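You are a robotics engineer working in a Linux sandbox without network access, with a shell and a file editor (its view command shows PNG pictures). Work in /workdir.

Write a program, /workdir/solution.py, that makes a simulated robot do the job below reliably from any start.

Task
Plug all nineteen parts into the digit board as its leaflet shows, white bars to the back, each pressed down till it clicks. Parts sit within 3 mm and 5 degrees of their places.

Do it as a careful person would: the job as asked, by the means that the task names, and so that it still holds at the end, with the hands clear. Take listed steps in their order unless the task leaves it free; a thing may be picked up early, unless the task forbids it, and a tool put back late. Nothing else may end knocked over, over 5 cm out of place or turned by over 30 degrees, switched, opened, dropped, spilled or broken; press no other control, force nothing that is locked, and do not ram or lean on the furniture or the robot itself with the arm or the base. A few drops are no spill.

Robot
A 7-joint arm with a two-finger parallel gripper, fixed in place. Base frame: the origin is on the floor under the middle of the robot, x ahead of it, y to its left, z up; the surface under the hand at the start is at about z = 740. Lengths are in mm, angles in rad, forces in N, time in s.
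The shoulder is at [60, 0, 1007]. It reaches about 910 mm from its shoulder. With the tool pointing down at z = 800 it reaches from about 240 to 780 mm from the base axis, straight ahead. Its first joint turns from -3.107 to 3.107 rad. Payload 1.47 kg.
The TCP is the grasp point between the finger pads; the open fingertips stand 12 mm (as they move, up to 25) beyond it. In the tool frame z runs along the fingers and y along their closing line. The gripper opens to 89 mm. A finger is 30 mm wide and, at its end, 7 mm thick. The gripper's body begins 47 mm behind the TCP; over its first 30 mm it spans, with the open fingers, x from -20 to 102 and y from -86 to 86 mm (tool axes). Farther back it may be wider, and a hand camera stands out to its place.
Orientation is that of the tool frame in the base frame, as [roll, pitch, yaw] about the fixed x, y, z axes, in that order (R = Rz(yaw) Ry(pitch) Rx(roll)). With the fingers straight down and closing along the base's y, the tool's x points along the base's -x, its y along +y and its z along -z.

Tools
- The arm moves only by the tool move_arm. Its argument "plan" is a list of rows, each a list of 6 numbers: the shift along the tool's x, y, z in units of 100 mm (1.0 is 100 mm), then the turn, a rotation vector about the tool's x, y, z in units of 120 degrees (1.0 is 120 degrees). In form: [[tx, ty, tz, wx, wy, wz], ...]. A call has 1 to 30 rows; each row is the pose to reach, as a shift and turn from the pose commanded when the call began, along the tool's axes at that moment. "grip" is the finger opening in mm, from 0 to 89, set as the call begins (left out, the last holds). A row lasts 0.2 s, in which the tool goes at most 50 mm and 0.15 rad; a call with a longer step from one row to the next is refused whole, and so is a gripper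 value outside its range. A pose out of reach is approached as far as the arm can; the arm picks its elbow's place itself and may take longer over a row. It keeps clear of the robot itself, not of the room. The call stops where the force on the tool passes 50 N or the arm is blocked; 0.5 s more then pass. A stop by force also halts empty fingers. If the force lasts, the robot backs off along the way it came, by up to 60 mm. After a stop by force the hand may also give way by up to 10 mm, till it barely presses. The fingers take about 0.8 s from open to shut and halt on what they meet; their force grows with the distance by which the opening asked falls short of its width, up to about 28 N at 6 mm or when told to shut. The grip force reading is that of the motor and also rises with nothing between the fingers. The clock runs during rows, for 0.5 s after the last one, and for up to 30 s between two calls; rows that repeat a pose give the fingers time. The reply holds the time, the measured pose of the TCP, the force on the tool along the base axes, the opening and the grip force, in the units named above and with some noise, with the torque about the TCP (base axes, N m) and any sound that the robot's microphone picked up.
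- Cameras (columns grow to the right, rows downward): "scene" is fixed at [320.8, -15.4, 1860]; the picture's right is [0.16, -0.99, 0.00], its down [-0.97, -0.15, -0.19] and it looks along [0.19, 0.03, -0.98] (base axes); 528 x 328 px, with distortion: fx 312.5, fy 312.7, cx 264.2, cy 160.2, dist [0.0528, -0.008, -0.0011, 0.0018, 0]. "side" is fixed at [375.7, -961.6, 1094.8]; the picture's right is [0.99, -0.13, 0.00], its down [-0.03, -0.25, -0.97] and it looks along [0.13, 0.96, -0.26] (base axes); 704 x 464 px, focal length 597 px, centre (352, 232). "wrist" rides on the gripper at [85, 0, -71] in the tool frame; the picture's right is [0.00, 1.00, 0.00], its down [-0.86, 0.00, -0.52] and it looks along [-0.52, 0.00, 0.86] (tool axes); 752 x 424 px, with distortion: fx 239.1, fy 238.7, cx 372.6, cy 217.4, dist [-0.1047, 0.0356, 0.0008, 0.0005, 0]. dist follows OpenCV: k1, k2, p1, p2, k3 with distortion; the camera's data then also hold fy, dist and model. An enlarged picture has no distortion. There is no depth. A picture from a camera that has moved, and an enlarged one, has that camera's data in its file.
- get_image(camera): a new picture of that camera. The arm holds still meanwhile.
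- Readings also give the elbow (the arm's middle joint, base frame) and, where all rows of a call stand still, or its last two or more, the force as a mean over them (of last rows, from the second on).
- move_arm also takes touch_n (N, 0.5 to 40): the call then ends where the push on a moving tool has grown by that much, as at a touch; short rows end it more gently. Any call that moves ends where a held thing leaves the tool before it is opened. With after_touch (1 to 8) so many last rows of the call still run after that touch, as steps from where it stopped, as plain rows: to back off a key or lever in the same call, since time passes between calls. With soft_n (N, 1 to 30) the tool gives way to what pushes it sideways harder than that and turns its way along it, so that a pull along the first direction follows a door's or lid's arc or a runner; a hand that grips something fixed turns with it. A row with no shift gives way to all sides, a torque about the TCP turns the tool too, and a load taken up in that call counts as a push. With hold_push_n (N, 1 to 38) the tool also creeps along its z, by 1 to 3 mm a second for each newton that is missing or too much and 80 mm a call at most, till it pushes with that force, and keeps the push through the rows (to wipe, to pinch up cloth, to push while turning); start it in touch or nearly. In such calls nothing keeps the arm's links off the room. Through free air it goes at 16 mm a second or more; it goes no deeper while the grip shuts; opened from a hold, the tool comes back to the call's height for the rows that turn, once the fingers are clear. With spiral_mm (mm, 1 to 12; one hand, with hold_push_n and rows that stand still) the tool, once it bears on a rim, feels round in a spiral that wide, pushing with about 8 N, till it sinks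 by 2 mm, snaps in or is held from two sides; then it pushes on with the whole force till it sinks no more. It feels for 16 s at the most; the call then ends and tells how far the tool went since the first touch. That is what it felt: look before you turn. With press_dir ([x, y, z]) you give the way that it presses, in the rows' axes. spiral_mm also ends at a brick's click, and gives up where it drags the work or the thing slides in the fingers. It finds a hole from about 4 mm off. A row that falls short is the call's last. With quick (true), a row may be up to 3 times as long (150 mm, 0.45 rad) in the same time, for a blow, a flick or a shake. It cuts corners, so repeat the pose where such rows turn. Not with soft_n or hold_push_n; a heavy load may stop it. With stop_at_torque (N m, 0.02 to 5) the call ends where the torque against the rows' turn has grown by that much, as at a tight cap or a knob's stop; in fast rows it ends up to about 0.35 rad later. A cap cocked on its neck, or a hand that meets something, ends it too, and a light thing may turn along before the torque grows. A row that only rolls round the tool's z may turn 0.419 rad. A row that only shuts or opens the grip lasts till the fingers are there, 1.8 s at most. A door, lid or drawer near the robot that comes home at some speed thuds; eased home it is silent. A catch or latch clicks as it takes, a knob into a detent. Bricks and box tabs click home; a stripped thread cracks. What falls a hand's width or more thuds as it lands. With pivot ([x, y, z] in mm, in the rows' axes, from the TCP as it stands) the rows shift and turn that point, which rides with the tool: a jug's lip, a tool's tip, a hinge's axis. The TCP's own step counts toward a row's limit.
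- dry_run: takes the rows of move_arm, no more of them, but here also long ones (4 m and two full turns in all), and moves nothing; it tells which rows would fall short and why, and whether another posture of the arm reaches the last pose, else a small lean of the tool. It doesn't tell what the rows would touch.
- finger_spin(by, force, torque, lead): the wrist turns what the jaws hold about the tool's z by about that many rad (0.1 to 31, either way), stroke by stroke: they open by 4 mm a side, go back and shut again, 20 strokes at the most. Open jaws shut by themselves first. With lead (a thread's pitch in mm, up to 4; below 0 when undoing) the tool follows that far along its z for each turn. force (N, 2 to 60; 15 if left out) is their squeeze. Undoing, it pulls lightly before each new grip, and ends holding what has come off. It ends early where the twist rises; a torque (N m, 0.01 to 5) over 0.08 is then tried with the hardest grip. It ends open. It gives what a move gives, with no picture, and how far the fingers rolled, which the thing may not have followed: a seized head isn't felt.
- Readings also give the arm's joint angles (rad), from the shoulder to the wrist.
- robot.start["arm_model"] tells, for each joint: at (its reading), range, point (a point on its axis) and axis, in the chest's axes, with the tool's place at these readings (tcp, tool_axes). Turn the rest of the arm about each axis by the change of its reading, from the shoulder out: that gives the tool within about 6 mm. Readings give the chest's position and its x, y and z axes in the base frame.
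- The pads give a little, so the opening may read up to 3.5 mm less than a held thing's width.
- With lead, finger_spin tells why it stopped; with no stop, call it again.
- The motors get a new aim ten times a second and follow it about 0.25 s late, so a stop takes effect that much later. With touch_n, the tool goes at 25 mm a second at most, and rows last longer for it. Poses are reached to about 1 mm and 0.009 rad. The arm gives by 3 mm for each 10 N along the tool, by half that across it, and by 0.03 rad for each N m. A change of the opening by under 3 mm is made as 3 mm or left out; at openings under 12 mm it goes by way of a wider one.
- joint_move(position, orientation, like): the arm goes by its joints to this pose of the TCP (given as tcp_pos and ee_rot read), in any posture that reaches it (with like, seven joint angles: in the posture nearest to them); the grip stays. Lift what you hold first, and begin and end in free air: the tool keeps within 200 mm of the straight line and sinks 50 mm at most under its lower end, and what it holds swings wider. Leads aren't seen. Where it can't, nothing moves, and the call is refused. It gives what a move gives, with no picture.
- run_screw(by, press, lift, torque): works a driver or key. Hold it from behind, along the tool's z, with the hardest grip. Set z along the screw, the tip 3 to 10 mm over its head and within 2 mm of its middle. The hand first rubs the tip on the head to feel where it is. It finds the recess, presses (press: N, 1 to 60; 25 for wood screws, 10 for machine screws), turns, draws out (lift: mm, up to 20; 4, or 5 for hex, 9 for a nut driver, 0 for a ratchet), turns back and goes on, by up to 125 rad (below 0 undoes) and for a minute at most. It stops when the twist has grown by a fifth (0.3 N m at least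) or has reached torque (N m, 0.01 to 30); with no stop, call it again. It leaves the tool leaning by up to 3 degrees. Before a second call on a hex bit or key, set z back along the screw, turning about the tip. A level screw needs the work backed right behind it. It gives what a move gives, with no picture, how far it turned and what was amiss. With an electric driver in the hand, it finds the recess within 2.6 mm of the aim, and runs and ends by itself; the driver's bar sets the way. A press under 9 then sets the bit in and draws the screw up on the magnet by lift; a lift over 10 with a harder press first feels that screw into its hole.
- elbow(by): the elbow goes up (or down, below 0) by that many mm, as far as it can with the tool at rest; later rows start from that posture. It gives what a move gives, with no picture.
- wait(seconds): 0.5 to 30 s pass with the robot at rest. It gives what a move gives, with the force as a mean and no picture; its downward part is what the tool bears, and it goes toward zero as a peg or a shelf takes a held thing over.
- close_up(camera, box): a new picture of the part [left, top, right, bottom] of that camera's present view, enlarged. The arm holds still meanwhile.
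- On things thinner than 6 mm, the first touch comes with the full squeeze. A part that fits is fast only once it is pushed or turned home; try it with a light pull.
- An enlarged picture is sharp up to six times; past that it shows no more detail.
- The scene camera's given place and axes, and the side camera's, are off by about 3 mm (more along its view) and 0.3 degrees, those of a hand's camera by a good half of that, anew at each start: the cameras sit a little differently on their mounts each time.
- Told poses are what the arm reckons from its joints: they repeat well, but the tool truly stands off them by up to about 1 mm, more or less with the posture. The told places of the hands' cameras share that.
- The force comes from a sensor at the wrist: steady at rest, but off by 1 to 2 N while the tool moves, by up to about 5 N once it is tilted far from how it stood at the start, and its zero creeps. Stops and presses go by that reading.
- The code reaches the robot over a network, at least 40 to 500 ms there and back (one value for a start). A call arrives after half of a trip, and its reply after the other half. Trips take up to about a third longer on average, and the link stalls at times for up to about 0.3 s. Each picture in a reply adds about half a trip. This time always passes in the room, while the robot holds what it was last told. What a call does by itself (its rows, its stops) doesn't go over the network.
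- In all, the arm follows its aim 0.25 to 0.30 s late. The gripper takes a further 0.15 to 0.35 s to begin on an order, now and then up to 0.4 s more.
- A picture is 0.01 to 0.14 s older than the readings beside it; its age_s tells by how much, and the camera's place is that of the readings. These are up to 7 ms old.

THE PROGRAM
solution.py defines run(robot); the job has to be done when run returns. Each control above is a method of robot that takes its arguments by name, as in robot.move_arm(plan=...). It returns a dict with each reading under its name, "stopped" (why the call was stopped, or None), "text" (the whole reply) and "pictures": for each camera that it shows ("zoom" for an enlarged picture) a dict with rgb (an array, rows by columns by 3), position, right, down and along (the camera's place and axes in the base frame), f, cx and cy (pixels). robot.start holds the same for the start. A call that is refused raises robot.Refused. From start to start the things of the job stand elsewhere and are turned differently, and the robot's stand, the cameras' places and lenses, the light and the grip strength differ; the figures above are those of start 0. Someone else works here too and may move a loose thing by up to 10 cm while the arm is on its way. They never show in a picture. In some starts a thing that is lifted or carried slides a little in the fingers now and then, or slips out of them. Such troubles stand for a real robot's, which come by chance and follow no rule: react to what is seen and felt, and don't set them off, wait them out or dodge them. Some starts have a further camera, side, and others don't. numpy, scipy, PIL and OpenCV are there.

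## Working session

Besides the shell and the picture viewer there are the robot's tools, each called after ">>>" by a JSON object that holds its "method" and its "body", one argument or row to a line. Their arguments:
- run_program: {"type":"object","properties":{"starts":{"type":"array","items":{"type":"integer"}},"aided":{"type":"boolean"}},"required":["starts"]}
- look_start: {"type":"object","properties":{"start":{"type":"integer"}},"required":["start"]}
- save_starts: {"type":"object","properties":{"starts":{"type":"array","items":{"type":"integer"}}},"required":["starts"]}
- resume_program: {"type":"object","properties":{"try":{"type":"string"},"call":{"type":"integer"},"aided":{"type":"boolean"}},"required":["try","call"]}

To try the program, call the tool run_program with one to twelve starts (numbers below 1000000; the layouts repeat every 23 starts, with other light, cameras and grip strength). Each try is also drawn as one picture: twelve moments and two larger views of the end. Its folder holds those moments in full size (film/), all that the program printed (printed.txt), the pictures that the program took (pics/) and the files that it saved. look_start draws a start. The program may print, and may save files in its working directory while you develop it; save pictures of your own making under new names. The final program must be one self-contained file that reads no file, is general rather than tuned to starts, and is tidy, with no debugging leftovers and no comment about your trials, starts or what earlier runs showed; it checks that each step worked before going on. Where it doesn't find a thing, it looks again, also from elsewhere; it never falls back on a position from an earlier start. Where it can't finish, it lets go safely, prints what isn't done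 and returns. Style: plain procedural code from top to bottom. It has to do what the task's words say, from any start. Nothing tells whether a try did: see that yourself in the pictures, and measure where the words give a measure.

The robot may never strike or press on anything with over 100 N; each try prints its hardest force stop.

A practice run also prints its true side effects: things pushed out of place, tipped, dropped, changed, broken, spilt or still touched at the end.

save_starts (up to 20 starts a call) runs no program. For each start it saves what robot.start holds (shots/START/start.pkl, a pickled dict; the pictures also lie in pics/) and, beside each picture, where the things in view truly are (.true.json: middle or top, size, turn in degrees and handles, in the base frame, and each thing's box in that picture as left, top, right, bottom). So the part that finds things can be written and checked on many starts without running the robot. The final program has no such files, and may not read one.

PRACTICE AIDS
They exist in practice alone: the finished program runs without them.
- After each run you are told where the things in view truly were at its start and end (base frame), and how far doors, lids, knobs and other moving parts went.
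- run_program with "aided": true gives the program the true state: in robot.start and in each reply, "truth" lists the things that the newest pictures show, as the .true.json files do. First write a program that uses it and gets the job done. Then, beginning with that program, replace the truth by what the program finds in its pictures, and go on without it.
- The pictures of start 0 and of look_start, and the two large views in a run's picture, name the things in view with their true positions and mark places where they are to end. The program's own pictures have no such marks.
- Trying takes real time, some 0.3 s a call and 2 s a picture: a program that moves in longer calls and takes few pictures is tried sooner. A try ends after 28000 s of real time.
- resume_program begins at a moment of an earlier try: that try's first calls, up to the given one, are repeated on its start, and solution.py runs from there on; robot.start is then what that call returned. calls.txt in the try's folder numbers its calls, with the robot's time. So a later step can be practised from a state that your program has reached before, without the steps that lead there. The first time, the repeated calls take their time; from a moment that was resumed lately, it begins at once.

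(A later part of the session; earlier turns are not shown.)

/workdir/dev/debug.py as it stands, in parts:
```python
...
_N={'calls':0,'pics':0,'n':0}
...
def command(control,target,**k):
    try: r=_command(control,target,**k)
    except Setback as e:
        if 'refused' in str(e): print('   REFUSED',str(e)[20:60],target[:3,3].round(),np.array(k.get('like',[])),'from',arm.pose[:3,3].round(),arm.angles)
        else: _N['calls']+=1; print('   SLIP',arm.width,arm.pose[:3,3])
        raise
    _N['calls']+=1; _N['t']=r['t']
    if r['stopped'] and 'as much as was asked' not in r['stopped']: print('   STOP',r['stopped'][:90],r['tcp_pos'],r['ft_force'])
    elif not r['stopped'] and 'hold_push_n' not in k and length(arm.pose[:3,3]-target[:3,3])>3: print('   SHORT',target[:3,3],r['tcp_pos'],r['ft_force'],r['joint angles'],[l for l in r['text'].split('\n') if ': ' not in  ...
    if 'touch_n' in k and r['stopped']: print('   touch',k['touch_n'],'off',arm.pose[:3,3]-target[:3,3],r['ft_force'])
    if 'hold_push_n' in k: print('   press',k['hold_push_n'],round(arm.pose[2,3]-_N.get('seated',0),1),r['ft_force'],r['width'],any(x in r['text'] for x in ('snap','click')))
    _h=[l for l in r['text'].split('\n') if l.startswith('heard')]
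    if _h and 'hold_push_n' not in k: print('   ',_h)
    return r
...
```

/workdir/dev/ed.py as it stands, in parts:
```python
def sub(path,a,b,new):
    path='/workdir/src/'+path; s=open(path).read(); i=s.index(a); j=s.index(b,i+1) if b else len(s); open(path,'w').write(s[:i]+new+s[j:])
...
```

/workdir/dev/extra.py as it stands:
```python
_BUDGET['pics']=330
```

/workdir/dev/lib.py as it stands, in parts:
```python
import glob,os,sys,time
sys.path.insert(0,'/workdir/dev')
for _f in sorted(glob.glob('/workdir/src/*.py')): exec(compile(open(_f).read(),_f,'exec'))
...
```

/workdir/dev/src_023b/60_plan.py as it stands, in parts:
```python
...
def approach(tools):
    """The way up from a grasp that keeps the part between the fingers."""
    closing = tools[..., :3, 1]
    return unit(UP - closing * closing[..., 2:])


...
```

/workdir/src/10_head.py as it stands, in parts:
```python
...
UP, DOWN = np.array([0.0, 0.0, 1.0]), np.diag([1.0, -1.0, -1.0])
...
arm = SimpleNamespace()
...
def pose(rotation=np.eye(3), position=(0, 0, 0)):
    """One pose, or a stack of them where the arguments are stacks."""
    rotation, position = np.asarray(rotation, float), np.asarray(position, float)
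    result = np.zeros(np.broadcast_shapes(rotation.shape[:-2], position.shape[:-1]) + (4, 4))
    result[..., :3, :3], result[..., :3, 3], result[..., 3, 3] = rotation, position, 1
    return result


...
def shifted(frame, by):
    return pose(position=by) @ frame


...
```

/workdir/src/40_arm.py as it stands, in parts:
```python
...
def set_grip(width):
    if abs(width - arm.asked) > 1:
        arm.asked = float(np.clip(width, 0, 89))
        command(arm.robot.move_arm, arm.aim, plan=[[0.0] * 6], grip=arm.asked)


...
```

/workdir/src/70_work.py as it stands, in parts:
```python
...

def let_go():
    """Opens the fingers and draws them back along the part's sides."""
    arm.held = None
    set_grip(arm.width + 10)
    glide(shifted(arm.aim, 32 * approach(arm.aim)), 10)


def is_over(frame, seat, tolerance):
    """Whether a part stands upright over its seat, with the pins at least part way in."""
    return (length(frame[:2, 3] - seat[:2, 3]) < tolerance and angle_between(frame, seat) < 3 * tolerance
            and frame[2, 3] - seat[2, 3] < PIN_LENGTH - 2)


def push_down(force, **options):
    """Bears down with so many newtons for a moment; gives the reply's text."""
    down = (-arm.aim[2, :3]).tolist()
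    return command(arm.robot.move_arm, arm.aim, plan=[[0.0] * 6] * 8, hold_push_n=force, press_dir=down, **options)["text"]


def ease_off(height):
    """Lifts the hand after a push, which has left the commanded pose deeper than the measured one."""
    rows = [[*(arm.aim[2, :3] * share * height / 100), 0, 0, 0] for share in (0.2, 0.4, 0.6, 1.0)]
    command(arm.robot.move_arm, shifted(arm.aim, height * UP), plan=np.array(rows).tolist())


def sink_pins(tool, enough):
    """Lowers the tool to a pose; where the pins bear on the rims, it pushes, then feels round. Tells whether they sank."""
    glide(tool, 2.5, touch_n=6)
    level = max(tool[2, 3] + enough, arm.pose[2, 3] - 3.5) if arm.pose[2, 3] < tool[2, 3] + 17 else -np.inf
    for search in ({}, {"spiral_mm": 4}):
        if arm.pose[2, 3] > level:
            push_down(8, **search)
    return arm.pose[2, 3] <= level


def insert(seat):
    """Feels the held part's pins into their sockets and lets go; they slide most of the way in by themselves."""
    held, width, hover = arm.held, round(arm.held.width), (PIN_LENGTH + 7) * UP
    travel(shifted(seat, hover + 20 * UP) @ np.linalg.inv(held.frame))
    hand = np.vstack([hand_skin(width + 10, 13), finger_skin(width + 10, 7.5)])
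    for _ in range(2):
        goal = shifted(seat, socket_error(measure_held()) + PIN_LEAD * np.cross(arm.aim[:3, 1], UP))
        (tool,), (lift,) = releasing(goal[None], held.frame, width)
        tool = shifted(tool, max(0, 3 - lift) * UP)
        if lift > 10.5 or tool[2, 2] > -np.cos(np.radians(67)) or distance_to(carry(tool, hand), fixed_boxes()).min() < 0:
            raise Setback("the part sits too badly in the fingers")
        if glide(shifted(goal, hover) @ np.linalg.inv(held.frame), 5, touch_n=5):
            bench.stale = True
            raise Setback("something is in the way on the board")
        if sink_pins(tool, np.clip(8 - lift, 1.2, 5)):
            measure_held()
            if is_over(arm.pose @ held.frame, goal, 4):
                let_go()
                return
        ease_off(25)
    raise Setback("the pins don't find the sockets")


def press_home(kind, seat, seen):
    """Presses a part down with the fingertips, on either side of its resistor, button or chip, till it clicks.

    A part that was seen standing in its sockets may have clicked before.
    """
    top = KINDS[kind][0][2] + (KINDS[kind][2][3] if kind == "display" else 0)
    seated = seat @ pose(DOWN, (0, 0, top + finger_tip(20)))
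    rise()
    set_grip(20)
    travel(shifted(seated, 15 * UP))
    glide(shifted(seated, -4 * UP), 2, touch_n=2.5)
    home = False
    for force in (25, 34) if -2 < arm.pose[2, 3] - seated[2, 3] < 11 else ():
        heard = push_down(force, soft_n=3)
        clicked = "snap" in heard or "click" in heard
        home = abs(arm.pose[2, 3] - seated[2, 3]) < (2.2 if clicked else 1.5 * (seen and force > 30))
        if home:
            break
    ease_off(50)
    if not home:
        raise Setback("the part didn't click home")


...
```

```bash
cd /workdir; export OMP_NUM_THREADS=1; cat > /tmp/e.py <<'E'
import sys; sys.path.insert(0,'/workdir/dev')
from ed import *
sub('70_work.py','def let_go','def is_over','''def push_down(force, **options):
    """Bears down with so many newtons for a moment; gives the reply's text."""
    down = (-arm.aim[2, :3]).tolist()
    return command(arm.robot.move_arm, arm.aim, plan=[[0.0] * 6] * 8, hold_push_n=force, press_dir=down, **options)["text"]


def ease_off(way):
    """Draws the hand back after a push, which may have left the commanded pose deeper than the measured one."""
    rows = np.outer(np.linspace(0.2, 1, 5), np.r_[way @ arm.aim[:3, :3] / 100, 0, 0, 0])
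    command(arm.robot.move_arm, shifted(arm.aim, way), plan=rows.tolist())


def let_go():
    """Opens the fingers and draws them back along the part's sides."""
    arm.held = None
    set_grip(arm.width + 10)
    ease_off(38 * approach(arm.aim))


''')
s=open('/workdir/src/70_work.py').read()
i=s.rindex('def push_down'); j=s.index('def sink_pins'); s=s[:i]+s[j:]
s=s.replace("ease_off(25)","ease_off(25 * UP)").replace("ease_off(50)","ease_off(50 * UP)")
s=s.replace("arm.pose[2, 3] - 3.5) if arm.pose[2, 3] < tool[2, 3] + 17 else -np.inf","arm.pose[2, 3] - 3.5)")
open('/workdir/src/70_work.py','w').write(s)
E
python3 /tmp/e.py; sed -n '/^def push_down/,/^def set_down/p' src/70_work.py; echo "_BUDGET['pics']=450" > dev/extra.py
python3 - <<'E'
s=open('/workdir/dev/debug.py').read()
s=s.replace("""if 'hold_push_n' in k: print('   press',k['hold_push_n'],round(arm.pose[2,3]-_N.get('seated',0),1),""","""if 'hold_push_n' in k: print('   press' if k['hold_push_n']!=8 else '   spiral' if 'spiral_mm' in k else '   push',k['hold_push_n'],round(arm.pose[2,3]-(_N.get('seated',0) if k['hold_push_n']>8 else target[2,3]),1),""")
open('/workdir/dev/debug.py','w').write(s)
E
sh dev/build.sh dev/extra.py
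```

```text
def push_down(force, **options):
    """Bears down with so many newtons for a moment; gives the reply's text."""
    down = (-arm.aim[2, :3]).tolist()
    return command(arm.robot.move_arm, arm.aim, plan=[[0.0] * 6] * 8, hold_push_n=force, press_dir=down, **options)["text"]


def ease_off(way):
    """Draws the hand back after a push, which may have left the commanded pose deeper than the measured one."""
    rows = np.outer(np.linspace(0.2, 1, 5), np.r_[way @ arm.aim[:3, :3] / 100, 0, 0, 0])
    command(arm.robot.move_arm, shifted(arm.aim, way), plan=rows.tolist())


def let_go():
    """Opens the fingers and draws them back along the part's sides."""
    arm.held = None
    set_grip(arm.width + 10)
    ease_off(38 * approach(arm.aim))


def is_over(frame, seat, tolerance):
    """Whether a part stands upright over its seat, with the pins at least part way in."""
    return (length(frame[:2, 3] - seat[:2, 3]) < tolerance and angle_between(frame, seat) < 3 * tolerance
            and frame[2, 3] - seat[2, 3] < PIN_LENGTH - 2)


def sink_pins(tool, enough):
    """Lowers the tool to a pose; where the pins bear on the rims, it pushes, then feels round. Tells whether they sank."""
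    glide(tool, 2.5, touch_n=6)
    level = max(tool[2, 3] + enough, arm.pose[2, 3] - 3.5)
    for search in ({}, {"spiral_mm": 4}):
        if arm.pose[2, 3] > level:
            push_down(8, **search)
    return arm.pose[2, 3] <= level


def insert(seat):
    """Feels the held part's pins into their sockets and lets go; they slide most of the way in by themselves."""
    held, width, hover = arm.held, round(arm.held.width), (PIN_LENGTH + 7) * UP
    travel(shifted(seat, hover + 20 * UP) @ np.linalg.inv(held.frame))
    hand = np.vstack([hand_skin(width + 10, 13), finger_skin(width + 10, 7.5)])
    for _ in range(2):
        goal = shifted(seat, socket_error(measure_held()) + PIN_LEAD * np.cross(arm.aim[:3, 1], UP))
        (tool,), (lift,) = releasing(goal[None], held.frame, width)
        tool = shifted(tool, max(0, 3 - lift) * UP)
        if lift > 10.5 or tool[2, 2] > -np.cos(np.radians(67)) or distance_to(carry(tool, hand), fixed_boxes()).min() < 0:
            raise Setback("the part sits too badly in the fingers")
        if glide(shifted(goal, hover) @ np.linalg.inv(held.frame), 5, touch_n=5):
            bench.stale = True
            raise Setback("something is in the way on the board")
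        if sink_pins(tool, np.clip(8 - lift, 1.2, 5)):
            measure_held()
            if is_over(arm.pose @ held.frame, goal, 4):
                let_go()
                return
        ease_off(25 * UP)
    raise Setback("the pins don't find the sockets")


def press_home(kind, seat, seen):
    """Presses a part down with the fingertips, on either side of its resistor, button or chip, till it clicks.

    A part that was seen standing in its sockets may have clicked before.
    """
    top = KINDS[kind][0][2] + (KINDS[kind][2][3] if kind == "display" else 0)
    seated = seat @ pose(DOWN, (0, 0, top + finger_tip(20)))
    rise()
    set_grip(20)
    travel(shifted(seated, 15 * UP))
    glide(shifted(seated, -4 * UP), 2, touch_n=2.5)
    home = False
    for force in (25, 34) if -2 < arm.pose[2, 3] - seated[2, 3] < 11 else ():
        heard = push_down(force, soft_n=3)
        clicked = "snap" in heard or "click" in heard
        home = abs(arm.pose[2, 3] - seated[2, 3]) < (2.2 if clicked else 1.5 * (seen and force > 30))
        if home:
            break
    ease_off(50 * UP)
    if not home:
        raise Setback("the part didn't click home")


def set_down():
```

>>> {"method": "run_program", "body": {
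  "starts": [46,47,48,49,50,52]
}}

```text
start 46: the program ran to its end; ended at 2574 s after 1330 calls; force stops 0; side effects: none; picture: runs/025_start46/film.png
truly, at the start (base frame, mm): decoder block middle [803.0, 309.0, 760.0], turned -164.0 degrees; display block middle [652.0, -377.0, 760.0], turned -4.0 degrees; beige resistor block middle [439.0, 148.0, 748.0], turned -7.0 degrees; beige resistor block middle [392.0, -80.0, 747.0], turned 48.0 degrees; beige resistor block middle [443.0, -147.0, 747.0], turned -79.0 degrees; beige resistor block middle [735.0, -348.0, 747.0], turned -162.0 degrees; beige resistor block middle [723.0, -145.0, 751.0], turned 100.0 degrees; beige resistor block middle [549.0, -172.0, 761.0], turned -90.0 degrees; beige resistor block middle [369.0, -155.0, 747.0], turned 25.0 degrees; green button block middle [372.0, 37.0, 749.0], turned -165.0 degrees; blue resistor block middle [435.0, 5.0, 747.0], turned -120.0 degrees; green button block middle [720.0, 129.0, 749.0], turned 6.0 degrees; blue resistor block middle [720.0, 180.0, 747.0], turned -160.0 degrees; green button block middle [359.0, 164.0, 749.0], turned -152.0 degrees; blue resistor block middle [737.0, 63.0, 747.0], turned -132.0 degrees; green button block middle [816.0, -278.0, 749.0], turned -91.0 degrees
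truly, at the end (base frame, mm): decoder block middle [590.0, 32.0, 771.0], turned -90.0 degrees; display block middle [590.0, -108.0, 771.0], turned -90.0 degrees; beige resistor block middle [674.0, -36.0, 769.0], turned 90.0 degrees; beige resistor block middle [590.0, -36.0, 769.0], turned 90.0 degrees; beige resistor block middle [618.0, -36.0, 769.0], turned 91.0 degrees; beige resistor block middle [534.0, -36.0, 769.0], turned 90.0 degrees; beige resistor block middle [646.0, -36.0, 769.0], turned 90.0 degrees; beige resistor block middle [506.0, -36.0, 769.0], turned 90.0 degrees; beige resistor block middle [562.0, -36.0, 769.0], turned 90.0 degrees; green button block middle [653.0, 94.0, 770.0], turned 91.0 degrees; blue resistor block middle [527.0, 148.0, 769.0], turned 91.0 degrees; green button block middle [569.0, 94.0, 770.0], turned 90.0 degrees; blue resistor block middle [611.0, 148.0, 769.0], turned 90.0 degrees; green button block middle [527.0, 94.0, 770.0], turned 90.0 degrees; blue resistor block middle [569.0, 148.0, 769.0], turned 90.0 degrees; green button block middle [611.0, 94.0, 770.0], turned 90.0 degrees
ing moved [505. 147. 850.] [ 0.63  0.21  0.03  2.67  0.89 -0.6  -0.3 ] from [471. 307. 902.] [ 0.48  0.12  0.11  2.15  0.22  0.73 -0.43]
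  trace [505. 147. 850.]
  held d148 [ 2.01 -0.57  0.3 ] [ 0.03  0.   -0.16] [1.47 1.47] w 32.0 sockets [0. 0.]
  held d149 [-0.3   0.11  0.08] [-0.01 -0.    0.17] [1.54 1.54] w 32.0 sockets [0. 0.]
   touch 2.5 off [0.18 0.19 4.7 ] [0.8, 0.0, -0.2]
   press 25 -0.6 [-1.8, -0.5, 24.6] 20.5 True
   SHORT [528.3 147.4 861. ] [523.4, 146.2, 843.7] [0.8, -0.1, -0.8] [0.319, 0.223, -0.012, 2.14, 0.0, 0.784, 0.305] ["joints allow a turn about the tool's z of: [2.793, -3.491]"]
== red [72. 22.] t=2423.6 call 1214 pic 233 wall 3739
  close d150 2v red [ 754. -207.  747.] q2.25 -> [ 753.7 -207.4  747.3] q2.19 up[-1. -0.  0.]
  plan d151 stage cost 6.8 (1.0) w30 o39.0 lean 15/15 over 11.3 [ 378. -237.  747.]
  close d152 2v red [ 376. -248.  748.] q2.05 -> [ 375.8 -248.3  747.3] q1.94 up[1. 0. 0.]
  close d153 3v red [ 376. -248.  747.] q1.94 -> [ 375.9 -248.9  747.3] q2.22 up[ 1. -0.  0.]
  plan d154 plug cost 3.2 (2.0) w30 o39.0 lean 45/45 over 6.8 
  held d155 [-0.62  0.8   0.05] [ 0.  -0.   0.1] [1.47 1.47] w 29.9 sockets [0. 0.]
  held d156 [-0.24 -0.14  0.09] [-0.01  0.    0.02] [1.53 1.53] w 29.9 sockets [0. 0.]
   touch 2.5 off [0.47 0.28 4.6 ] [0.6, -0.2, 0.1]
   press 25 -0.7 [-3.8, -0.6, 25.0] 20.9 True
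   SHORT [663.6  31.5 862.9] [658.4, 30.7, 842.8] [0.5, -0.1, -0.5] [0.054, 0.569, -0.003, 1.618, 0.003, 0.969, 0.049] ["joints allow a turn about the tool's z of: [3.491, -3.665]"]
== black [-72.  22.] t=2507.1 call 1263 pic 242 wall 3845
  close d157 2v black [ 545. -364.  747.] q1.97 -> [ 544.8 -364.5  747.3] q2.19 up[ 1.  0. -0.]
  plan d158 plug cost 7.8 (2.4) w30 o39.0 lean 55/35 over 5.1 
  held d159 [-0.74 -0.74  1.14] [ 0.04 -0.    0.  ] [1.73 1.73] w 29.9 sockets [0. 0.]
  held d160 [-0.12  0.06 -0.81] [ 0.06 -0.    0.01] [1.44 1.44] w 29.9 sockets [0. 0.]
   touch 2.5 off [0.27 0.39 4.8 ] [0.7, -0.1, 0.3]
   press 25 -0.9 [-2.4, -0.7, 24.6] 20.9 True
   SHORT [519.6  31.6 861.4] [514.8, 31.3, 847.3] [0.7, -0.1, -0.4] [0.077, 0.131, -0.007, 2.255, 0.0, 0.763, 0.07] ["joints allow a turn about the tool's z of: [2.967, -3.142]"]
== check 19
END 19 {'calls': 1047, 'pics': 249, 'n': 160, 't': 2573.8, 'seated': np.float64(812.3055135056163)} {'viewpoints': 13, 'travel': 26, 'photograph': 5, 'find_board': 3, 'read_survey': 45, 'read_close_ups': 50, 'plan_move': 348, 'measure_held': 11} wall 3930.9422323703766 rss 540

start 47: the program ran to its end; ended at 1438 s after 873 calls; force stops 0; side effects: none; picture: runs/025_start47/film.png
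truly, at the start (base frame, mm): decoder block middle [554.0, 474.0, 760.0], turned -179.0 degrees; display block middle [539.0, -269.0, 760.0], turned 84.0 degrees; beige resistor block middle [783.0, 383.0, 747.0], turned 135.0 degrees; beige resistor block middle [624.0, -286.0, 747.0], turned 16.0 degrees; beige resistor block middle [751.0, -104.0, 747.0], turned 175.0 degrees; beige resistor block middle [730.0, 2.0, 747.0], turned -2.0 degrees; beige resistor block middle [340.0, -32.0, 747.0], turned 56.0 degrees; beige resistor block middle [542.0, -241.0, 747.0], turned 3.0 degrees; beige resistor block middle [414.0, -107.0, 747.0], turned 179.0 degrees; green button block middle [348.0, 46.0, 749.0], turned 47.0 degrees; blue resistor block middle [429.0, 420.0, 747.0], turned 93.0 degrees; green button block middle [448.0, 172.0, 749.0], turned 175.0 degrees; blue resistor block middle [351.0, 278.0, 747.0], turned -23.0 degrees; green button block middle [416.0, 67.0, 749.0], turned 151.0 degrees; blue resistor block middle [378.0, 400.0, 747.0], turned -97.0 degrees; green button block middle [513.0, -72.0, 754.0], turned 0.0 degrees
truly, at the end (base frame, mm): decoder block middle [590.0, 132.0, 771.0], turned -90.0 degrees; display block middle [590.0, -8.0, 771.0], turned -90.0 degrees; beige resistor block middle [618.0, 64.0, 769.0], turned 90.0 degrees; beige resistor block middle [534.0, 64.0, 769.0], turned 90.0 degrees; beige resistor block middle [590.0, 64.0, 769.0], turned 90.0 degrees; beige resistor block middle [562.0, 64.0, 769.0], turned 90.0 degrees; beige resistor block middle [506.0, 64.0, 769.0], turned 89.0 degrees; beige resistor block middle [646.0, 64.0, 769.0], turned -90.0 degrees; beige resistor block middle [674.0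, 64.0, 769.0], turned 90.0 degrees; green button block middle [653.0, 194.0, 770.0], turned 90.0 degrees; blue resistor block middle [569.0, 248.0, 769.0], turned -90.0 degrees; green button block middle [611.0, 194.0, 770.0], turned 90.0 degrees; blue resistor block middle [527.0, 248.0, 769.0], turned 90.0 degrees; green button block middle [569.0, 194.0, 770.0], turned 90.0 degrees; blue resistor block middle [653.0, 248.0, 769.0], turned 89.0 degrees; green button block middle [527.0, 194.0, 770.0], turned -90.0 degrees
ace [458. 245. 844.]
  held d88 [-0.14 -0.27  0.1 ] [-0.05  0.93  0.14] [1.8 1.8] w 31.9 sockets [-0.59 -0.14]
  held d89 [ 0.27 -0.26  0.42] [0.   0.51 0.01] [1.78 1.78] w 31.9 sockets [0. 0.]
   touch 2.5 off [0.2  0.54 5.4 ] [0.2, 0.3, 0.6]
   press 25 -0.0 [-1.4, -2.0, 24.6] 16.3 True
   SHORT [527.6 249.  860.9] [522.7, 247.0, 842.9] [0.2, 0.2, -0.6] [0.499, 0.342, -0.009, 1.972, -0.003, 0.841, 0.497] ["joints allow a turn about the tool's z of: [3.142, -4.189]"]
== red [72. 22.] t=1304.8 call 749 pic 174 wall 2280
  close d90 2v red [ 742. -257.  747.] q2.17 -> [ 741.  -257.3  746.5] q2.22 up[-1.  0. -0.]
  plan d91 stage cost 7.1 (1.1) w30 o39.0 lean 15/15 over 11.3 [393.  87. 747.]
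   touch 3 off [ 0.78 -0.2   4.02] [0.7, -0.3, 0.1]
  close d92 2v red [391.  97. 751.] q2.05 -> [391.1  96.8 746.5] q2.20 up[-1. -0.  0.]
  plan d93 plug cost 3.4 (2.1) w30 o39.0 lean 45/45 over 6.8 
  held d94 [ 0.26 -0.63  0.25] [ 0.01 -0.   -0.04] [1.44 1.44] w 30.0 sockets [0. 0.]
  held d95 [0.49 0.31 0.33] [ 0.   -0.    0.03] [1.54 1.54] w 30.0 sockets [0. 0.]
   touch 2.5 off [-0.02 -0.39  5.6 ] [0.2, 0.2, 0.3]
   press 25 -0.0 [-3.1, -0.7, 23.4] 20.9 True
   SHORT [663.3 132.7 861.5] [658.1, 131.3, 841.5] [0.5, -0.1, -0.5] [0.215, 0.618, 0.002, 1.541, -0.002, 1.0, 0.216] ["joints allow a turn about the tool's z of: [3.316, -3.665]"]
== black [-72.  22.] t=1385.2 call 797 pic 182 wall 2409
  close d96 2v black [ 352. -169.  747.] q1.92 -> [ 351.3 -170.   746.5] q2.18 up[-1.  0. -0.]
  plan d97 plug cost 4.1 (2.1) w30 o39.0 lean 45/45 over 6.8 
   REFUSED it found no way there; nothing moved [494. 132. 850.] [ 0.6   0.17  0.03  2.74  0.82 -0.61 -0.25] from [396. -22. 872.] [-0.2  -0.38  0.02  2.75  0.41  0.7  -0.11]
  trace [494. 132. 850.]
  held d98 [-0.08 -0.37  0.02] [-0.02 -0.    0.21] [1.57 1.57] w 30.0 sockets [0. 0.]
  held d99 [0.17 0.14 0.07] [-0.01  0.    0.08] [1.59 1.59] w 30.0 sockets [0. 0.]
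   touch 2.5 off [ 0.38 -0.45  5.4 ] [0.4, 0.2, -0.2]
   press 25 -0.0 [-1.1, -2.4, 22.9] 14.4 True
   SHORT [519.3 130.6 861.5] [514.0, 130.6, 846.6] [0.3, -0.1, -0.8] [0.297, 0.182, -0.016, 2.19, 0.0, 0.777, 0.284] ["joints allow a turn about the tool's z of: [2.793, -3.316]"]
== check 19
END 19 {'calls': 642, 'pics': 189, 'n': 99, 't': 1438.3, 'seated': np.float64(811.5137072632638)} {'viewpoints': 11, 'travel': 17, 'photograph': 5, 'find_board': 2, 'read_survey': 100, 'read_close_ups': 19, 'plan_move': 130, 'measure_held': 10} wall 2492.345868587494 rss 603

start 48: the program ran to its end; ended at 1477 s after 796 calls; force stops 0; side effects: none; picture: runs/025_start48/film.png
truly, at the start (base frame, mm): decoder block middle [760.0, 178.0, 763.0], turned -81.0 degrees; display block middle [682.0, -466.0, 760.0], turned 53.0 degrees; beige resistor block middle [368.0, -49.0, 747.0], turned 49.0 degrees; beige resistor block middle [374.0, -130.0, 747.0], turned 8.0 degrees; beige resistor block middle [737.0, -59.0, 747.0], turned -2.0 degrees; beige resistor block middle [720.0, -255.0, 747.0], turned -9.0 degrees; beige resistor block middle [309.0, -289.0, 747.0], turned -74.0 degrees; beige resistor block middle [377.0, -373.0, 747.0], turned 126.0 degrees; beige resistor block middle [805.0, -366.0, 747.0], turned -29.0 degrees; green button block middle [356.0, 235.0, 749.0], turned 54.0 degrees; blue resistor block middle [415.0, 169.0, 747.0], turned -115.0 degrees; green button block middle [333.0, 69.0, 749.0], turned -6.0 degrees; blue resistor block middle [400.0, 17.0, 747.0], turned 78.0 degrees; green button block middle [389.0, 98.0, 749.0], turned 81.0 degrees; blue resistor block middle [723.0, 72.0, 747.0], turned 179.0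 degrees; green button block middle [599.0, -443.0, 749.0], turned 8.0 degrees
truly, at the end (base frame, mm): decoder block middle [590.0, -68.0, 771.0], turned -90.0 degrees; display block middle [590.0, -208.0, 771.0], turned -90.0 degrees; beige resistor block middle [534.0, -136.0, 769.0], turned 90.0 degrees; beige resistor block middle [646.0, -136.0, 769.0], turned 90.0 degrees; beige resistor block middle [506.0, -136.0, 769.0], turned 89.0 degrees; beige resistor block middle [562.0, -136.0, 769.0], turned 90.0 degrees; beige resistor block middle [618.0, -136.0, 769.0], turned 90.0 degrees; beige resistor block middle [674.0, -136.0, 769.0], turned 90.0 degrees; beige resistor block middle [590.0, -136.0, 769.0], turned 90.0 degrees; green button block middle [611.0, -6.0, 770.0], turned 90.0 degrees; blue resistor block middle [653.0, 48.0, 769.0], turned 90.0 degrees; green button block middle [653.0, -6.0, 770.0], turned 90.0 degrees; blue resistor block middle [569.0, 48.0, 769.0], turned 90.0 degrees; green button block middle [527.0, -6.0, 770.0], turned 91.0 degrees; blue resistor block middle [527.0, 48.0, 769.0], turned 91.0 degrees; green button block middle [569.0, -6.0, 770.0], turned 89.0 degrees
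over 7.9 
   REFUSED it found no way there; nothing moved [502.  48. 846.] [ 0.23  0.42  0.    2.86  0.22 -1.19  0.03] from [400.  34. 893.] [ 0.14 -0.58  0.03  2.93 -0.58  0.44  0.01]
  trace [502.  48. 846.]
  held d86 [-0.03 -0.14  0.34] [-0.06  1.26  0.16] [1.7  1.71] w 32.0 sockets [-0.3  -0.29]
  held d87 [-0.08 -0.16  0.25] [ 0.09  0.5  -0.2 ] [1.81 1.81] w 32.0 sockets [0. 0.]
   touch 2.5 off [ 0.16 -0.02  4.95] [0.9, -0.7, 1.0]
   press 25 -0.2 [-1.3, -1.7, 23.9] 20.4 True
   SHORT [527.   48.4 860.2] [522.2, 47.8, 844.8] [0.8, -0.7, 0.9] [0.082, 0.162, 0.021, 2.222, -0.003, 0.766, 0.103] ["joints allow a turn about the tool's z of: [2.967, -3.142]"]
== red [72. 22.] t=1344.2 call 696 pic 132 wall 2176
  close d88 2v red [ 532. -470.  746.] q2.12 -> [ 531.9 -470.4  746.3] q2.25 up[-1.  0.  0.]
  plan d89 plug cost 3.4 (2.2) w30 o39.0 lean 45/45 over 6.8 
  held d90 [ 0.49 -0.59  0.32] [ 0.01 -0.    0.02] [1.47 1.47] w 30.0 sockets [0. 0.]
  held d91 [-0.47  0.37  0.09] [-0.   -0.    0.03] [1.47 1.47] w 30.0 sockets [0. 0.]
   touch 2.5 off [ 0.26 -0.24  5.25] [0.8, -0.9, 1.7]
   press 25 -0.2 [-2.6, -0.8, 24.9] 20.4 True
   SHORT [662.2 -67.7 862.5] [657.2, -66.7, 843.2] [1.0, -0.8, 1.0] [-0.117, 0.574, 0.003, 1.609, 0.003, 0.972, -0.119] ["joints allow a turn about the tool's z of: [3.665, -3.491]"]
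== black [-72.  22.] t=1401.3 call 727 pic 137 wall 2252
  close d92 2v black [ 405. -234.  746.] q2.05 -> [ 404.7 -234.3  746.3] q2.16 up[-1. -0. -0.]
  plan d93 plug cost 7.9 (4.6) w30 o39.0 lean 30/60 over 6.4 
   REFUSED it found no way there; nothing moved [ 528. -180.  850.] [-0.14  0.22 -0.09  2.65  0.4  -0.5   0.82] from [ 395. -232.  843.] [-0.52 -0.13  0.01  2.72  1.24  0.15  1.66]
  trace [ 528. -180.  850.]
  held d94 [-0.29 -0.39 -0.06] [-0.03  1.28  0.1 ] [1.82 1.82] w 30.0 sockets [-0.26 -0.55]
  held d95 [ 0.04 -0.02 -0.2 ] [-0.03 -0.25  0.04] [1.81 1.81] w 30.0 sockets [0. 0.]
   touch 2.5 off [0.56 0.19 5.15] [1.1, -1.0, 2.0]
   press 25 -0.1 [-2.7, -0.5, 24.6] 20.4 True
   SHORT [518.5 -67.4 862.4] [513.3, -66.9, 847.0] [1.0, -0.8, 1.0] [-0.188, 0.138, 0.044, 2.246, -0.012, 0.764, -0.138] ["joints allow a turn about the tool's z of: [3.142, -2.967]"]
== check 19
END 19 {'calls': 617, 'pics': 144, 'n': 95, 't': 1474.3, 'seated': np.float64(811.2580018127613)} {'viewpoints': 7, 'travel': 15, 'photograph': 3, 'find_board': 2, 'read_survey': 30, 'read_close_ups': 15, 'plan_move': 121, 'measure_held': 11} wall 2359.168083667755 rss 533

start 49: the program ran to its end; ended at 1569 s after 796 calls; force stops 0; side effects: none; picture: runs/025_start49/film.png
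truly, at the start (base frame, mm): decoder block middle [680.0, 167.0, 766.0], turned -90.0 degrees; display block middle [442.0, -488.0, 760.0], turned 72.0 degrees; beige resistor block middle [435.0, 268.0, 747.0], turned -85.0 degrees; beige resistor block middle [313.0, -313.0, 747.0], turned 115.0 degrees; beige resistor block middle [360.0, -168.0, 747.0], turned 60.0 degrees; beige resistor block middle [436.0, -420.0, 747.0], turned 1.0 degrees; beige resistor block middle [439.0, -209.0, 747.0], turned -2.0 degrees; beige resistor block middle [765.0, -417.0, 747.0], turned 179.0 degrees; beige resistor block middle [647.0, -464.0, 747.0], turned -163.0 degrees; green button block middle [382.0, -4.0, 749.0], turned -179.0 degrees; blue resistor block middle [410.0, 90.0, 747.0], turned -57.0 degrees; green button block middle [758.0, 164.0, 749.0], turned 94.0 degrees; blue resistor block middle [658.0, 272.0, 747.0], turned -25.0 degrees; green button block middle [743.0, 72.0, 749.0], turned -13.0 degrees; blue resistor block middle [735.0, -122.0, 747.0], turned 38.0 degrees; green button block middle [417.0, -128.0, 749.0], turned -171.0 degrees
truly, at the end (base frame, mm): decoder block middle [590.0, -68.0, 771.0], turned -90.0 degrees; display block middle [590.0, -208.0, 771.0], turned -90.0 degrees; beige resistor block middle [646.0, -136.0, 769.0], turned 90.0 degrees; beige resistor block middle [618.0, -136.0, 769.0], turned 90.0 degrees; beige resistor block middle [534.0, -136.0, 769.0], turned 91.0 degrees; beige resistor block middle [562.0, -136.0, 769.0], turned 91.0 degrees; beige resistor block middle [674.0, -136.0, 769.0], turned 90.0 degrees; beige resistor block middle [506.0, -136.0, 769.0], turned -90.0 degrees; beige resistor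 block middle [590.0, -136.0, 769.0], turned 90.0 degrees; green button block middle [611.0, -6.0, 770.0], turned 90.0 degrees; blue resistor block middle [527.0, 48.0, 769.0], turned 90.0 degrees; green button block middle [569.0, -6.0, 770.0], turned 90.0 degrees; blue resistor block middle [569.0, 48.0, 769.0], turned 89.0 degrees; green button block middle [527.0, -6.0, 770.0], turned 90.0 degrees; blue resistor block middle [653.0, 48.0, 769.0], turned 90.0 degrees; green button block middle [653.0, -6.0, 770.0], turned 91.0 degrees
01  2.77  0.19  0.16 -0.7 ]
  trace [502.  47. 844.]
  held d84 [-0.44 -0.52 -0.07] [ 0.04  1.17 -0.1 ] [1.81 1.81] w 31.8 sockets [ 0.15 -0.33]
  held d85 [0.2  0.23 0.01] [ 0.04  0.54 -0.09] [1.8 1.8] w 31.8 sockets [0. 0.]
   touch 2.5 off [0.44 0.2  5.82] [0.7, -0.4, 0.0]
   press 25 0.6 [-2.8, -0.7, 24.7] 20.4 True
   SHORT [527.2  47.3 860.2] [521.8, 46.6, 844.2] [0.0, -0.5, -0.2] [0.098, 0.164, 0.002, 2.22, -0.002, 0.77, 0.106] ["joints allow a turn about the tool's z of: [2.967, -3.142]"]
== red [72. 22.] t=1404.1 call 680 pic 129 wall 2258
  close d86 2v red [ 577. -471.  745.] q2.10 -> [ 577.1 -470.6  745.4] q2.16 up[-1. -0. -0.]
  plan d87 stage cost 7.5 (1.7) w30 o39.0 lean 0/0 over 11.5 [ 375. -187.  745.]
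  close d88 2v red [ 374. -198.  746.] q2.05 -> [ 373.7 -197.3  745.4] q2.20 up[-1.  0.  0.]
  plan d89 plug cost 3.2 (2.0) w30 o39.0 lean 45/45 over 6.8 
  held d90 [-0.47 -0.5  -0.11] [ 0.05  0.01 -0.35] [1.52 1.52] w 30.0 sockets [0. 0.]
  held d91 [ 0.79 -0.18 -0.03] [ 0.02 -0.   -0.05] [1.54 1.54] w 30.0 sockets [0. 0.]
   touch 2.5 off [-0.41  0.19  5.82] [0.4, -0.2, 0.4]
   press 25 0.2 [-3.1, -0.1, 24.0] 20.4 True
   SHORT [662.  -69.5 860.6] [656.4, -68.7, 842.1] [-0.2, -0.8, -0.3] [-0.124, 0.578, 0.009, 1.607, -0.003, 0.974, -0.112] ["joints allow a turn about the tool's z of: [3.665, -3.491]"]
== black [-72.  22.] t=1499.6 call 727 pic 137 wall 2395
  close d92 2v black [ 409. -293.  745.] q1.92 -> [ 409.3 -293.1  745.4] q2.15 up[ 1. -0. -0.]
  plan d93 plug cost 5.2 (2.0) w30 o39.0 lean 30/60 over 6.4 
   REFUSED it found no way there; nothing moved [492. -69. 845.] [-0.17  0.43 -0.18  2.87 -0.34 -1.21  0.02] from [ 479. -263.  903.] [-0.56 -0.05 -0.01  2.48 -0.36  0.26  0.51]
  trace [492. -69. 845.]
  held d94 [ 0.27  0.64 -0.32] [-0.07 -0.7  -0.21] [1.78 1.78] w 30.0 sockets [0.09 0.15]
  held d95 [-0.03 -0.34 -0.19] [ 0.02 -0.22  0.08] [1.78 1.78] w 30.0 sockets [0. 0.]
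   touch 2.5 off [ 0.59 -0.32  5.72] [0.3, 0.2, 0.1]
   press 25 0.3 [-3.8, 0.5, 25.0] 20.7 True
   SHORT [518.1 -69.2 862.1] [512.8, -68.3, 845.9] [0.0, -0.3, -0.1] [-0.148, 0.14, -0.002, 2.248, 0.002, 0.761, -0.15] ["joints allow a turn about the tool's z of: [3.316, -2.967]"]
== check 19
END 19 {'calls': 617, 'pics': 144, 'n': 95, 't': 1567.8, 'seated': np.float64(810.3874539302068)} {'viewpoints': 7, 'travel': 15, 'photograph': 4, 'find_board': 2, 'read_survey': 30, 'read_close_ups': 14, 'plan_move': 105, 'measure_held': 11} wall 2489.351121902466 rss 530

start 50: the program ran to its end; ended at 1536 s after 904 calls; force stops 0; side effects: none; picture: runs/025_start50/film.png
truly, at the start (base frame, mm): decoder block middle [306.0, 470.0, 760.0], turned 68.0 degrees; display block middle [569.0, -154.0, 760.0], turned 58.0 degrees; beige resistor block middle [531.0, 393.0, 761.0], turned -89.0 degrees; beige resistor block middle [756.0, 3.0, 747.0], turned -62.0 degrees; beige resistor block middle [413.0, -18.0, 747.0], turned 53.0 degrees; beige resistor block middle [426.0, -101.0, 747.0], turned 132.0 degrees; beige resistor block middle [339.0, -54.0, 747.0], turned 83.0 degrees; beige resistor block middle [421.0, 170.0, 747.0], turned -152.0 degrees; beige resistor block middle [816.0, -28.0, 747.0], turned 111.0 degrees; green button block middle [519.0, 576.0, 749.0], turned -65.0 degrees; blue resistor block middle [307.0, 358.0, 747.0], turned -13.0 degrees; green button block middle [395.0, 260.0, 749.0], turned 117.0 degrees; blue resistor block middle [414.0, 329.0, 747.0], turned 140.0 degrees; green button block middle [729.0, 220.0, 749.0], turned 21.0 degrees; blue resistor block middle [389.0, 412.0, 747.0], turned -109.0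 degrees; green button block middle [354.0, 57.0, 749.0], turned 81.0 degrees
truly, at the end (base frame, mm): decoder block middle [590.0, 232.0, 771.0], turned -90.0 degrees; display block middle [590.0, 92.0, 771.0], turned -90.0 degrees; beige resistor block middle [506.0, 164.0, 769.0], turned -90.0 degrees; beige resistor block middle [562.0, 164.0, 769.0], turned -90.0 degrees; beige resistor block middle [646.0, 164.0, 769.0], turned 91.0 degrees; beige resistor block middle [590.0, 164.0, 769.0], turned 90.0 degrees; beige resistor block middle [618.0, 164.0, 769.0], turned 90.0 degrees; beige resistor block middle [674.0, 164.0, 769.0], turned 90.0 degrees; beige resistor block middle [534.0, 164.0, 769.0], turned 90.0 degrees; green button block middle [611.0, 294.0, 770.0], turned 90.0 degrees; blue resistor block middle [569.0, 348.0, 769.0], turned 90.0 degrees; green button block middle [653.0, 294.0, 770.0], turned 89.0 degrees; blue resistor block middle [527.0, 348.0, 769.0], turned 90.0 degrees; green button block middle [527.0, 294.0, 770.0], turned 89.0 degrees; blue resistor block middle [653.0, 348.0, 769.0], turned 90.0 degrees; green button block middle [569.0, 294.0, 770.0], turned -90.0 degrees
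 (1.6) w32 o41.0 lean 30/60 over 7.9 
  held d98 [-0.65 -1.18  0.22] [-0.06  0.97  0.21] [1.79 1.79] w 31.9 sockets [ 0.02 -0.09]
  held d99 [-0.1   0.56  0.39] [ 0.05  0.44 -0.11] [1.81 1.81] w 31.9 sockets [0. 0.]
   touch 2.5 off [-0.02 -0.06  5.23] [0.2, 0.1, 0.8]
   press 25 0.0 [-2.4, -1.9, 23.5] 16.4 True
   SHORT [526.6 347.1 859.8] [522.5, 344.4, 840.9] [-0.1, 0.0, -0.2] [0.635, 0.501, 0.007, 1.733, -0.005, 0.922, 0.646] ["joints allow a turn about the tool's z of: [2.967, -4.189]"]
== red [72. 22.] t=1427.7 call 800 pic 173 wall 2492
  close d100 2v red [ 651. -172.  746.] q2.14 -> [ 650.6 -171.7  745.6] q2.26 up[-1.  0.  0.]
  plan d101 plug cost 4.2 (2.8) w30 o39.0 lean 45/45 over 6.8 
   REFUSED it found no way there; nothing moved [637. 231. 848.] [ 0.67  0.6   0.    1.89  1.55 -0.45 -1.04] from [ 639. -171.  842.] [-0.47  0.49 -0.05  2.17 -0.94 -0.42 -2.57]
  trace [637. 231. 848.]
  held d102 [-0.06 -0.56  0.04] [ 0.01 -0.   -0.03] [1.52 1.52] w 30.1 sockets [0. 0.]
  held d103 [ 0.24 -0.06  0.07] [ 0.01 -0.   -0.02] [1.51 1.51] w 30.1 sockets [0. 0.]
   touch 2.5 off [-0.52 -0.35  5.13] [0.4, 0.1, 0.5]
   press 25 -0.3 [-3.5, -0.6, 24.3] 20.8 True
   SHORT [661.6 230.8 860.3] [656.9, 229.3, 840.9] [0.0, -0.3, -0.3] [0.37, 0.716, -0.003, 1.382, 0.0, 1.058, 0.368] ["joints allow a turn about the tool's z of: [2.967, -3.84]"]
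== black [-72.  22.] t=1476.9 call 829 pic 178 wall 2570
  close d104 2v black [614. -79. 771.] q2.07 -> [613.9 -78.1 770.2] q2.04 up[ 0. -0.  1.]
  close d105 3v black [614. -78. 770.] q2.04 -> [614.1 -78.3 770.7] q2.04 up[-0.  0.  1.]
  close d106 4v black [614. -78. 771.] q2.04 -> [614.  -78.3 770.5] q2.09 up[-0.  0.  1.]
  plan d107 plug cost 0.6 (0.6) w30 o39.0 lean 0/0 over 0.0 
  held d108 [ 0.21  0.59 -0.51] [ 0.03  0.37 -0.05] [1.78 1.78] w 30.1 sockets [-0.26 -0.16]
  held d109 [ 0.14 -0.11  0.4 ] [-0.1   0.46  0.11] [1.81 1.81] w 30.1 sockets [0. 0.]
   touch 2.5 off [-0.02  0.03  5.33] [0.1, -0.1, 0.5]
   press 25 0.0 [-2.9, -1.3, 24.0] 20.5 True
   SHORT [518.  231.9 860.6] [513.7, 230.0, 844.3] [0.0, -0.1, -0.4] [0.447, 0.29, 0.024, 2.047, -0.014, 0.813, 0.482] ["joints allow a turn about the tool's z of: [3.316, -4.189]"]
== check 19
END 19 {'calls': 679, 'pics': 187, 'n': 109, 't': 1533.8, 'seated': np.float64(810.5815191681158)} {'viewpoints': 10, 'travel': 17, 'photograph': 5, 'find_board': 2, 'read_survey': 73, 'read_close_ups': 27, 'plan_move': 121, 'measure_held': 10} wall 2666.1298043727875 rss 533

start 52: the program ran to its end; ended at 1580 s after 821 calls; force stops 0; side effects: none; picture: runs/025_start52/film.png
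truly, at the start (base frame, mm): decoder block middle [408.0, 175.0, 760.0], turned -144.0 degrees; display block middle [752.0, -273.0, 760.0], turned -2.0 degrees; beige resistor block middle [339.0, 327.0, 747.0], turned -69.0 degrees; beige resistor block middle [371.0, -264.0, 747.0], turned -128.0 degrees; beige resistor block middle [621.0, -272.0, 747.0], turned -113.0 degrees; beige resistor block middle [470.0, -273.0, 747.0], turned -115.0 degrees; beige resistor block middle [350.0, 50.0, 747.0], turned -128.0 degrees; beige resistor block middle [541.0, -261.0, 747.0], turned 19.0 degrees; beige resistor block middle [822.0, -209.0, 747.0], turned -124.0 degrees; green button block middle [799.0, 396.0, 749.0], turned -32.0 degrees; blue resistor block middle [480.0, 466.0, 747.0], turned 78.0 degrees; green button block middle [486.0, 293.0, 754.0], turned 0.0 degrees; blue resistor block middle [579.0, 453.0, 747.0], turned 138.0 degrees; green button block middle [399.0, 305.0, 749.0], turned -163.0 degrees; blue resistor block middle [590.0, 494.0, 747.0], turned 16.0 degrees; green button block middle [730.0, 23.0, 749.0], turned -61.0 degrees
truly, at the end (base frame, mm): decoder block middle [590.0, 132.0, 771.0], turned -90.0 degrees; display block middle [590.0, -8.0, 771.0], turned -90.0 degrees; beige resistor block middle [674.0, 64.0, 769.0], turned 90.0 degrees; beige resistor block middle [590.0, 64.0, 769.0], turned 90.0 degrees; beige resistor block middle [506.0, 64.0, 769.0], turned 91.0 degrees; beige resistor block middle [562.0, 64.0, 769.0], turned 90.0 degrees; beige resistor block middle [534.0, 64.0, 769.0], turned 90.0 degrees; beige resistor block middle [618.0, 64.0, 769.0], turned 90.0 degrees; beige resistor block middle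 [646.0, 64.0, 769.0], turned 90.0 degrees; green button block middle [527.0, 194.0, 770.0], turned 89.0 degrees; blue resistor block middle [653.0, 248.0, 769.0], turned 90.0 degrees; green button block middle [611.0, 194.0, 770.0], turned 90.0 degrees; blue resistor block middle [527.0, 248.0, 769.0], turned 90.0 degrees; green button block middle [653.0, 194.0, 770.0], turned 90.0 degrees; blue resistor block middle [611.0, 248.0, 769.0], turned 89.0 degrees; green button block middle [569.0, 194.0, 770.0], turned 90.0 degrees
n 30/60 over 7.9 
  held d89 [-0.72 -0.38  0.06] [ 0.02  1.3  -0.04] [1.81 1.82] w 31.8 sockets [ 0.   -0.39]
  held d90 [0.25 0.1  0.39] [ 0.06  0.41 -0.14] [1.82 1.82] w 31.8 sockets [0. 0.]
   touch 2.5 off [-0.14  0.28  5.62] [1.0, 0.2, 0.5]
   press 25 0.3 [-0.9, -0.2, 23.0] 15.9 True
   STOP stopped in row 3: the held thing left the tool; the commanded pose is now the measured one [521.9, 245.9, 817.0] [0.7, 0.1, -0.6]
== red [72. 22.] t=1412.9 call 708 pic 137 wall 2318
  close d91 2v red [339. -32. 746.] q2.19 -> [339.6 -31.7 746. ] q2.11 up[ 1. -0.  0.]
  plan d92 plug cost 4.7 (2.1) w30 o39.0 lean 35/55 over 6.6 
  held d93 [ 1.23  0.24 -0.26] [ 0.02 -0.85  0.07] [1.71 1.71] w 30.0 sockets [ 0.07 -0.51]
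  held d94 [-0.99 -0.2   0.61] [ 0.01 -0.32 -0.01] [1.7 1.7] w 30.0 sockets [0. 0.]
   touch 2.5 off [-0.47  0.25  5.52] [1.0, -0.2, 0.3]
   press 25 0.2 [-2.2, -0.4, 23.4] 20.4 True
   SHORT [662.  132.6 861.2] [656.3, 131.6, 842.0] [1.1, -0.1, -0.1] [0.22, 0.607, -0.002, 1.559, -0.002, 0.986, 0.218] ["joints allow a turn about the tool's z of: [3.316, -3.665]"]
== black [-72.  22.] t=1464.9 call 738 pic 142 wall 2401
  close d95 2v black [ 443. -172.  746.] q2.02 -> [ 442.5 -172.5  746. ] q2.11 up[1. 0. 0.]
  plan d96 stage cost 12.2 (5.7) w39 o47.0 lean 0/0 over 99.0 [ 375. -166.  746.]
  close d97 2v black [ 375. -177.  746.] q2.05 -> [ 373.2 -177.4  746. ] q2.15 up[ 1. -0.  0.]
  plan d98 plug cost 4.0 (2.0) w30 o39.0 lean 45/45 over 6.8 
  held d99 [-0.41  0.47  0.23] [-0.02  0.   -0.08] [1.62 1.62] w 30.0 sockets [0. 0.]
   touch 6 off [ 0.46 -0.05  1.85] [1.4, -0.5, -0.6]
   push 8 -3.3 [-1.5, -1.4, 8.4] 30.0 False
  held d100 [ 0.24 -0.25  0.07] [0.01 0.   0.12] [1.62 1.62] w 30.0 sockets [0. 0.]
   SHORT [492.2  132.26 830.1 ] [492.0, 132.5, 826.8] [0.5, -0.7, -0.8] [0.552, 0.264, 0.058, 2.747, 0.707, -0.698, -0.134] ["joints allow a turn about the tool's z of: [4.189, -5.411]"]
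   touch 2.5 off [-0.07 -0.12  5.52] [0.8, -0.1, 0.3]
   press 25 0.0 [-1.7, -1.1, 23.4] 16.3 True
   SHORT [518.2 132.1 861. ] [513.0, 130.9, 846.5] [1.0, -0.2, -0.1] [0.288, 0.182, -0.007, 2.19, 0.005, 0.784, 0.272] ["joints allow a turn about the tool's z of: [2.793, -3.491]"]
== check 19
END 19 {'calls': 639, 'pics': 152, 'n': 100, 't': 1579.6, 'seated': np.float64(810.9931125491133)} {'viewpoints': 7, 'travel': 16, 'photograph': 4, 'find_board': 2, 'read_survey': 33, 'read_close_ups': 18, 'plan_move': 143, 'measure_held': 11} wall 2579.3606736660004 rss 545
```

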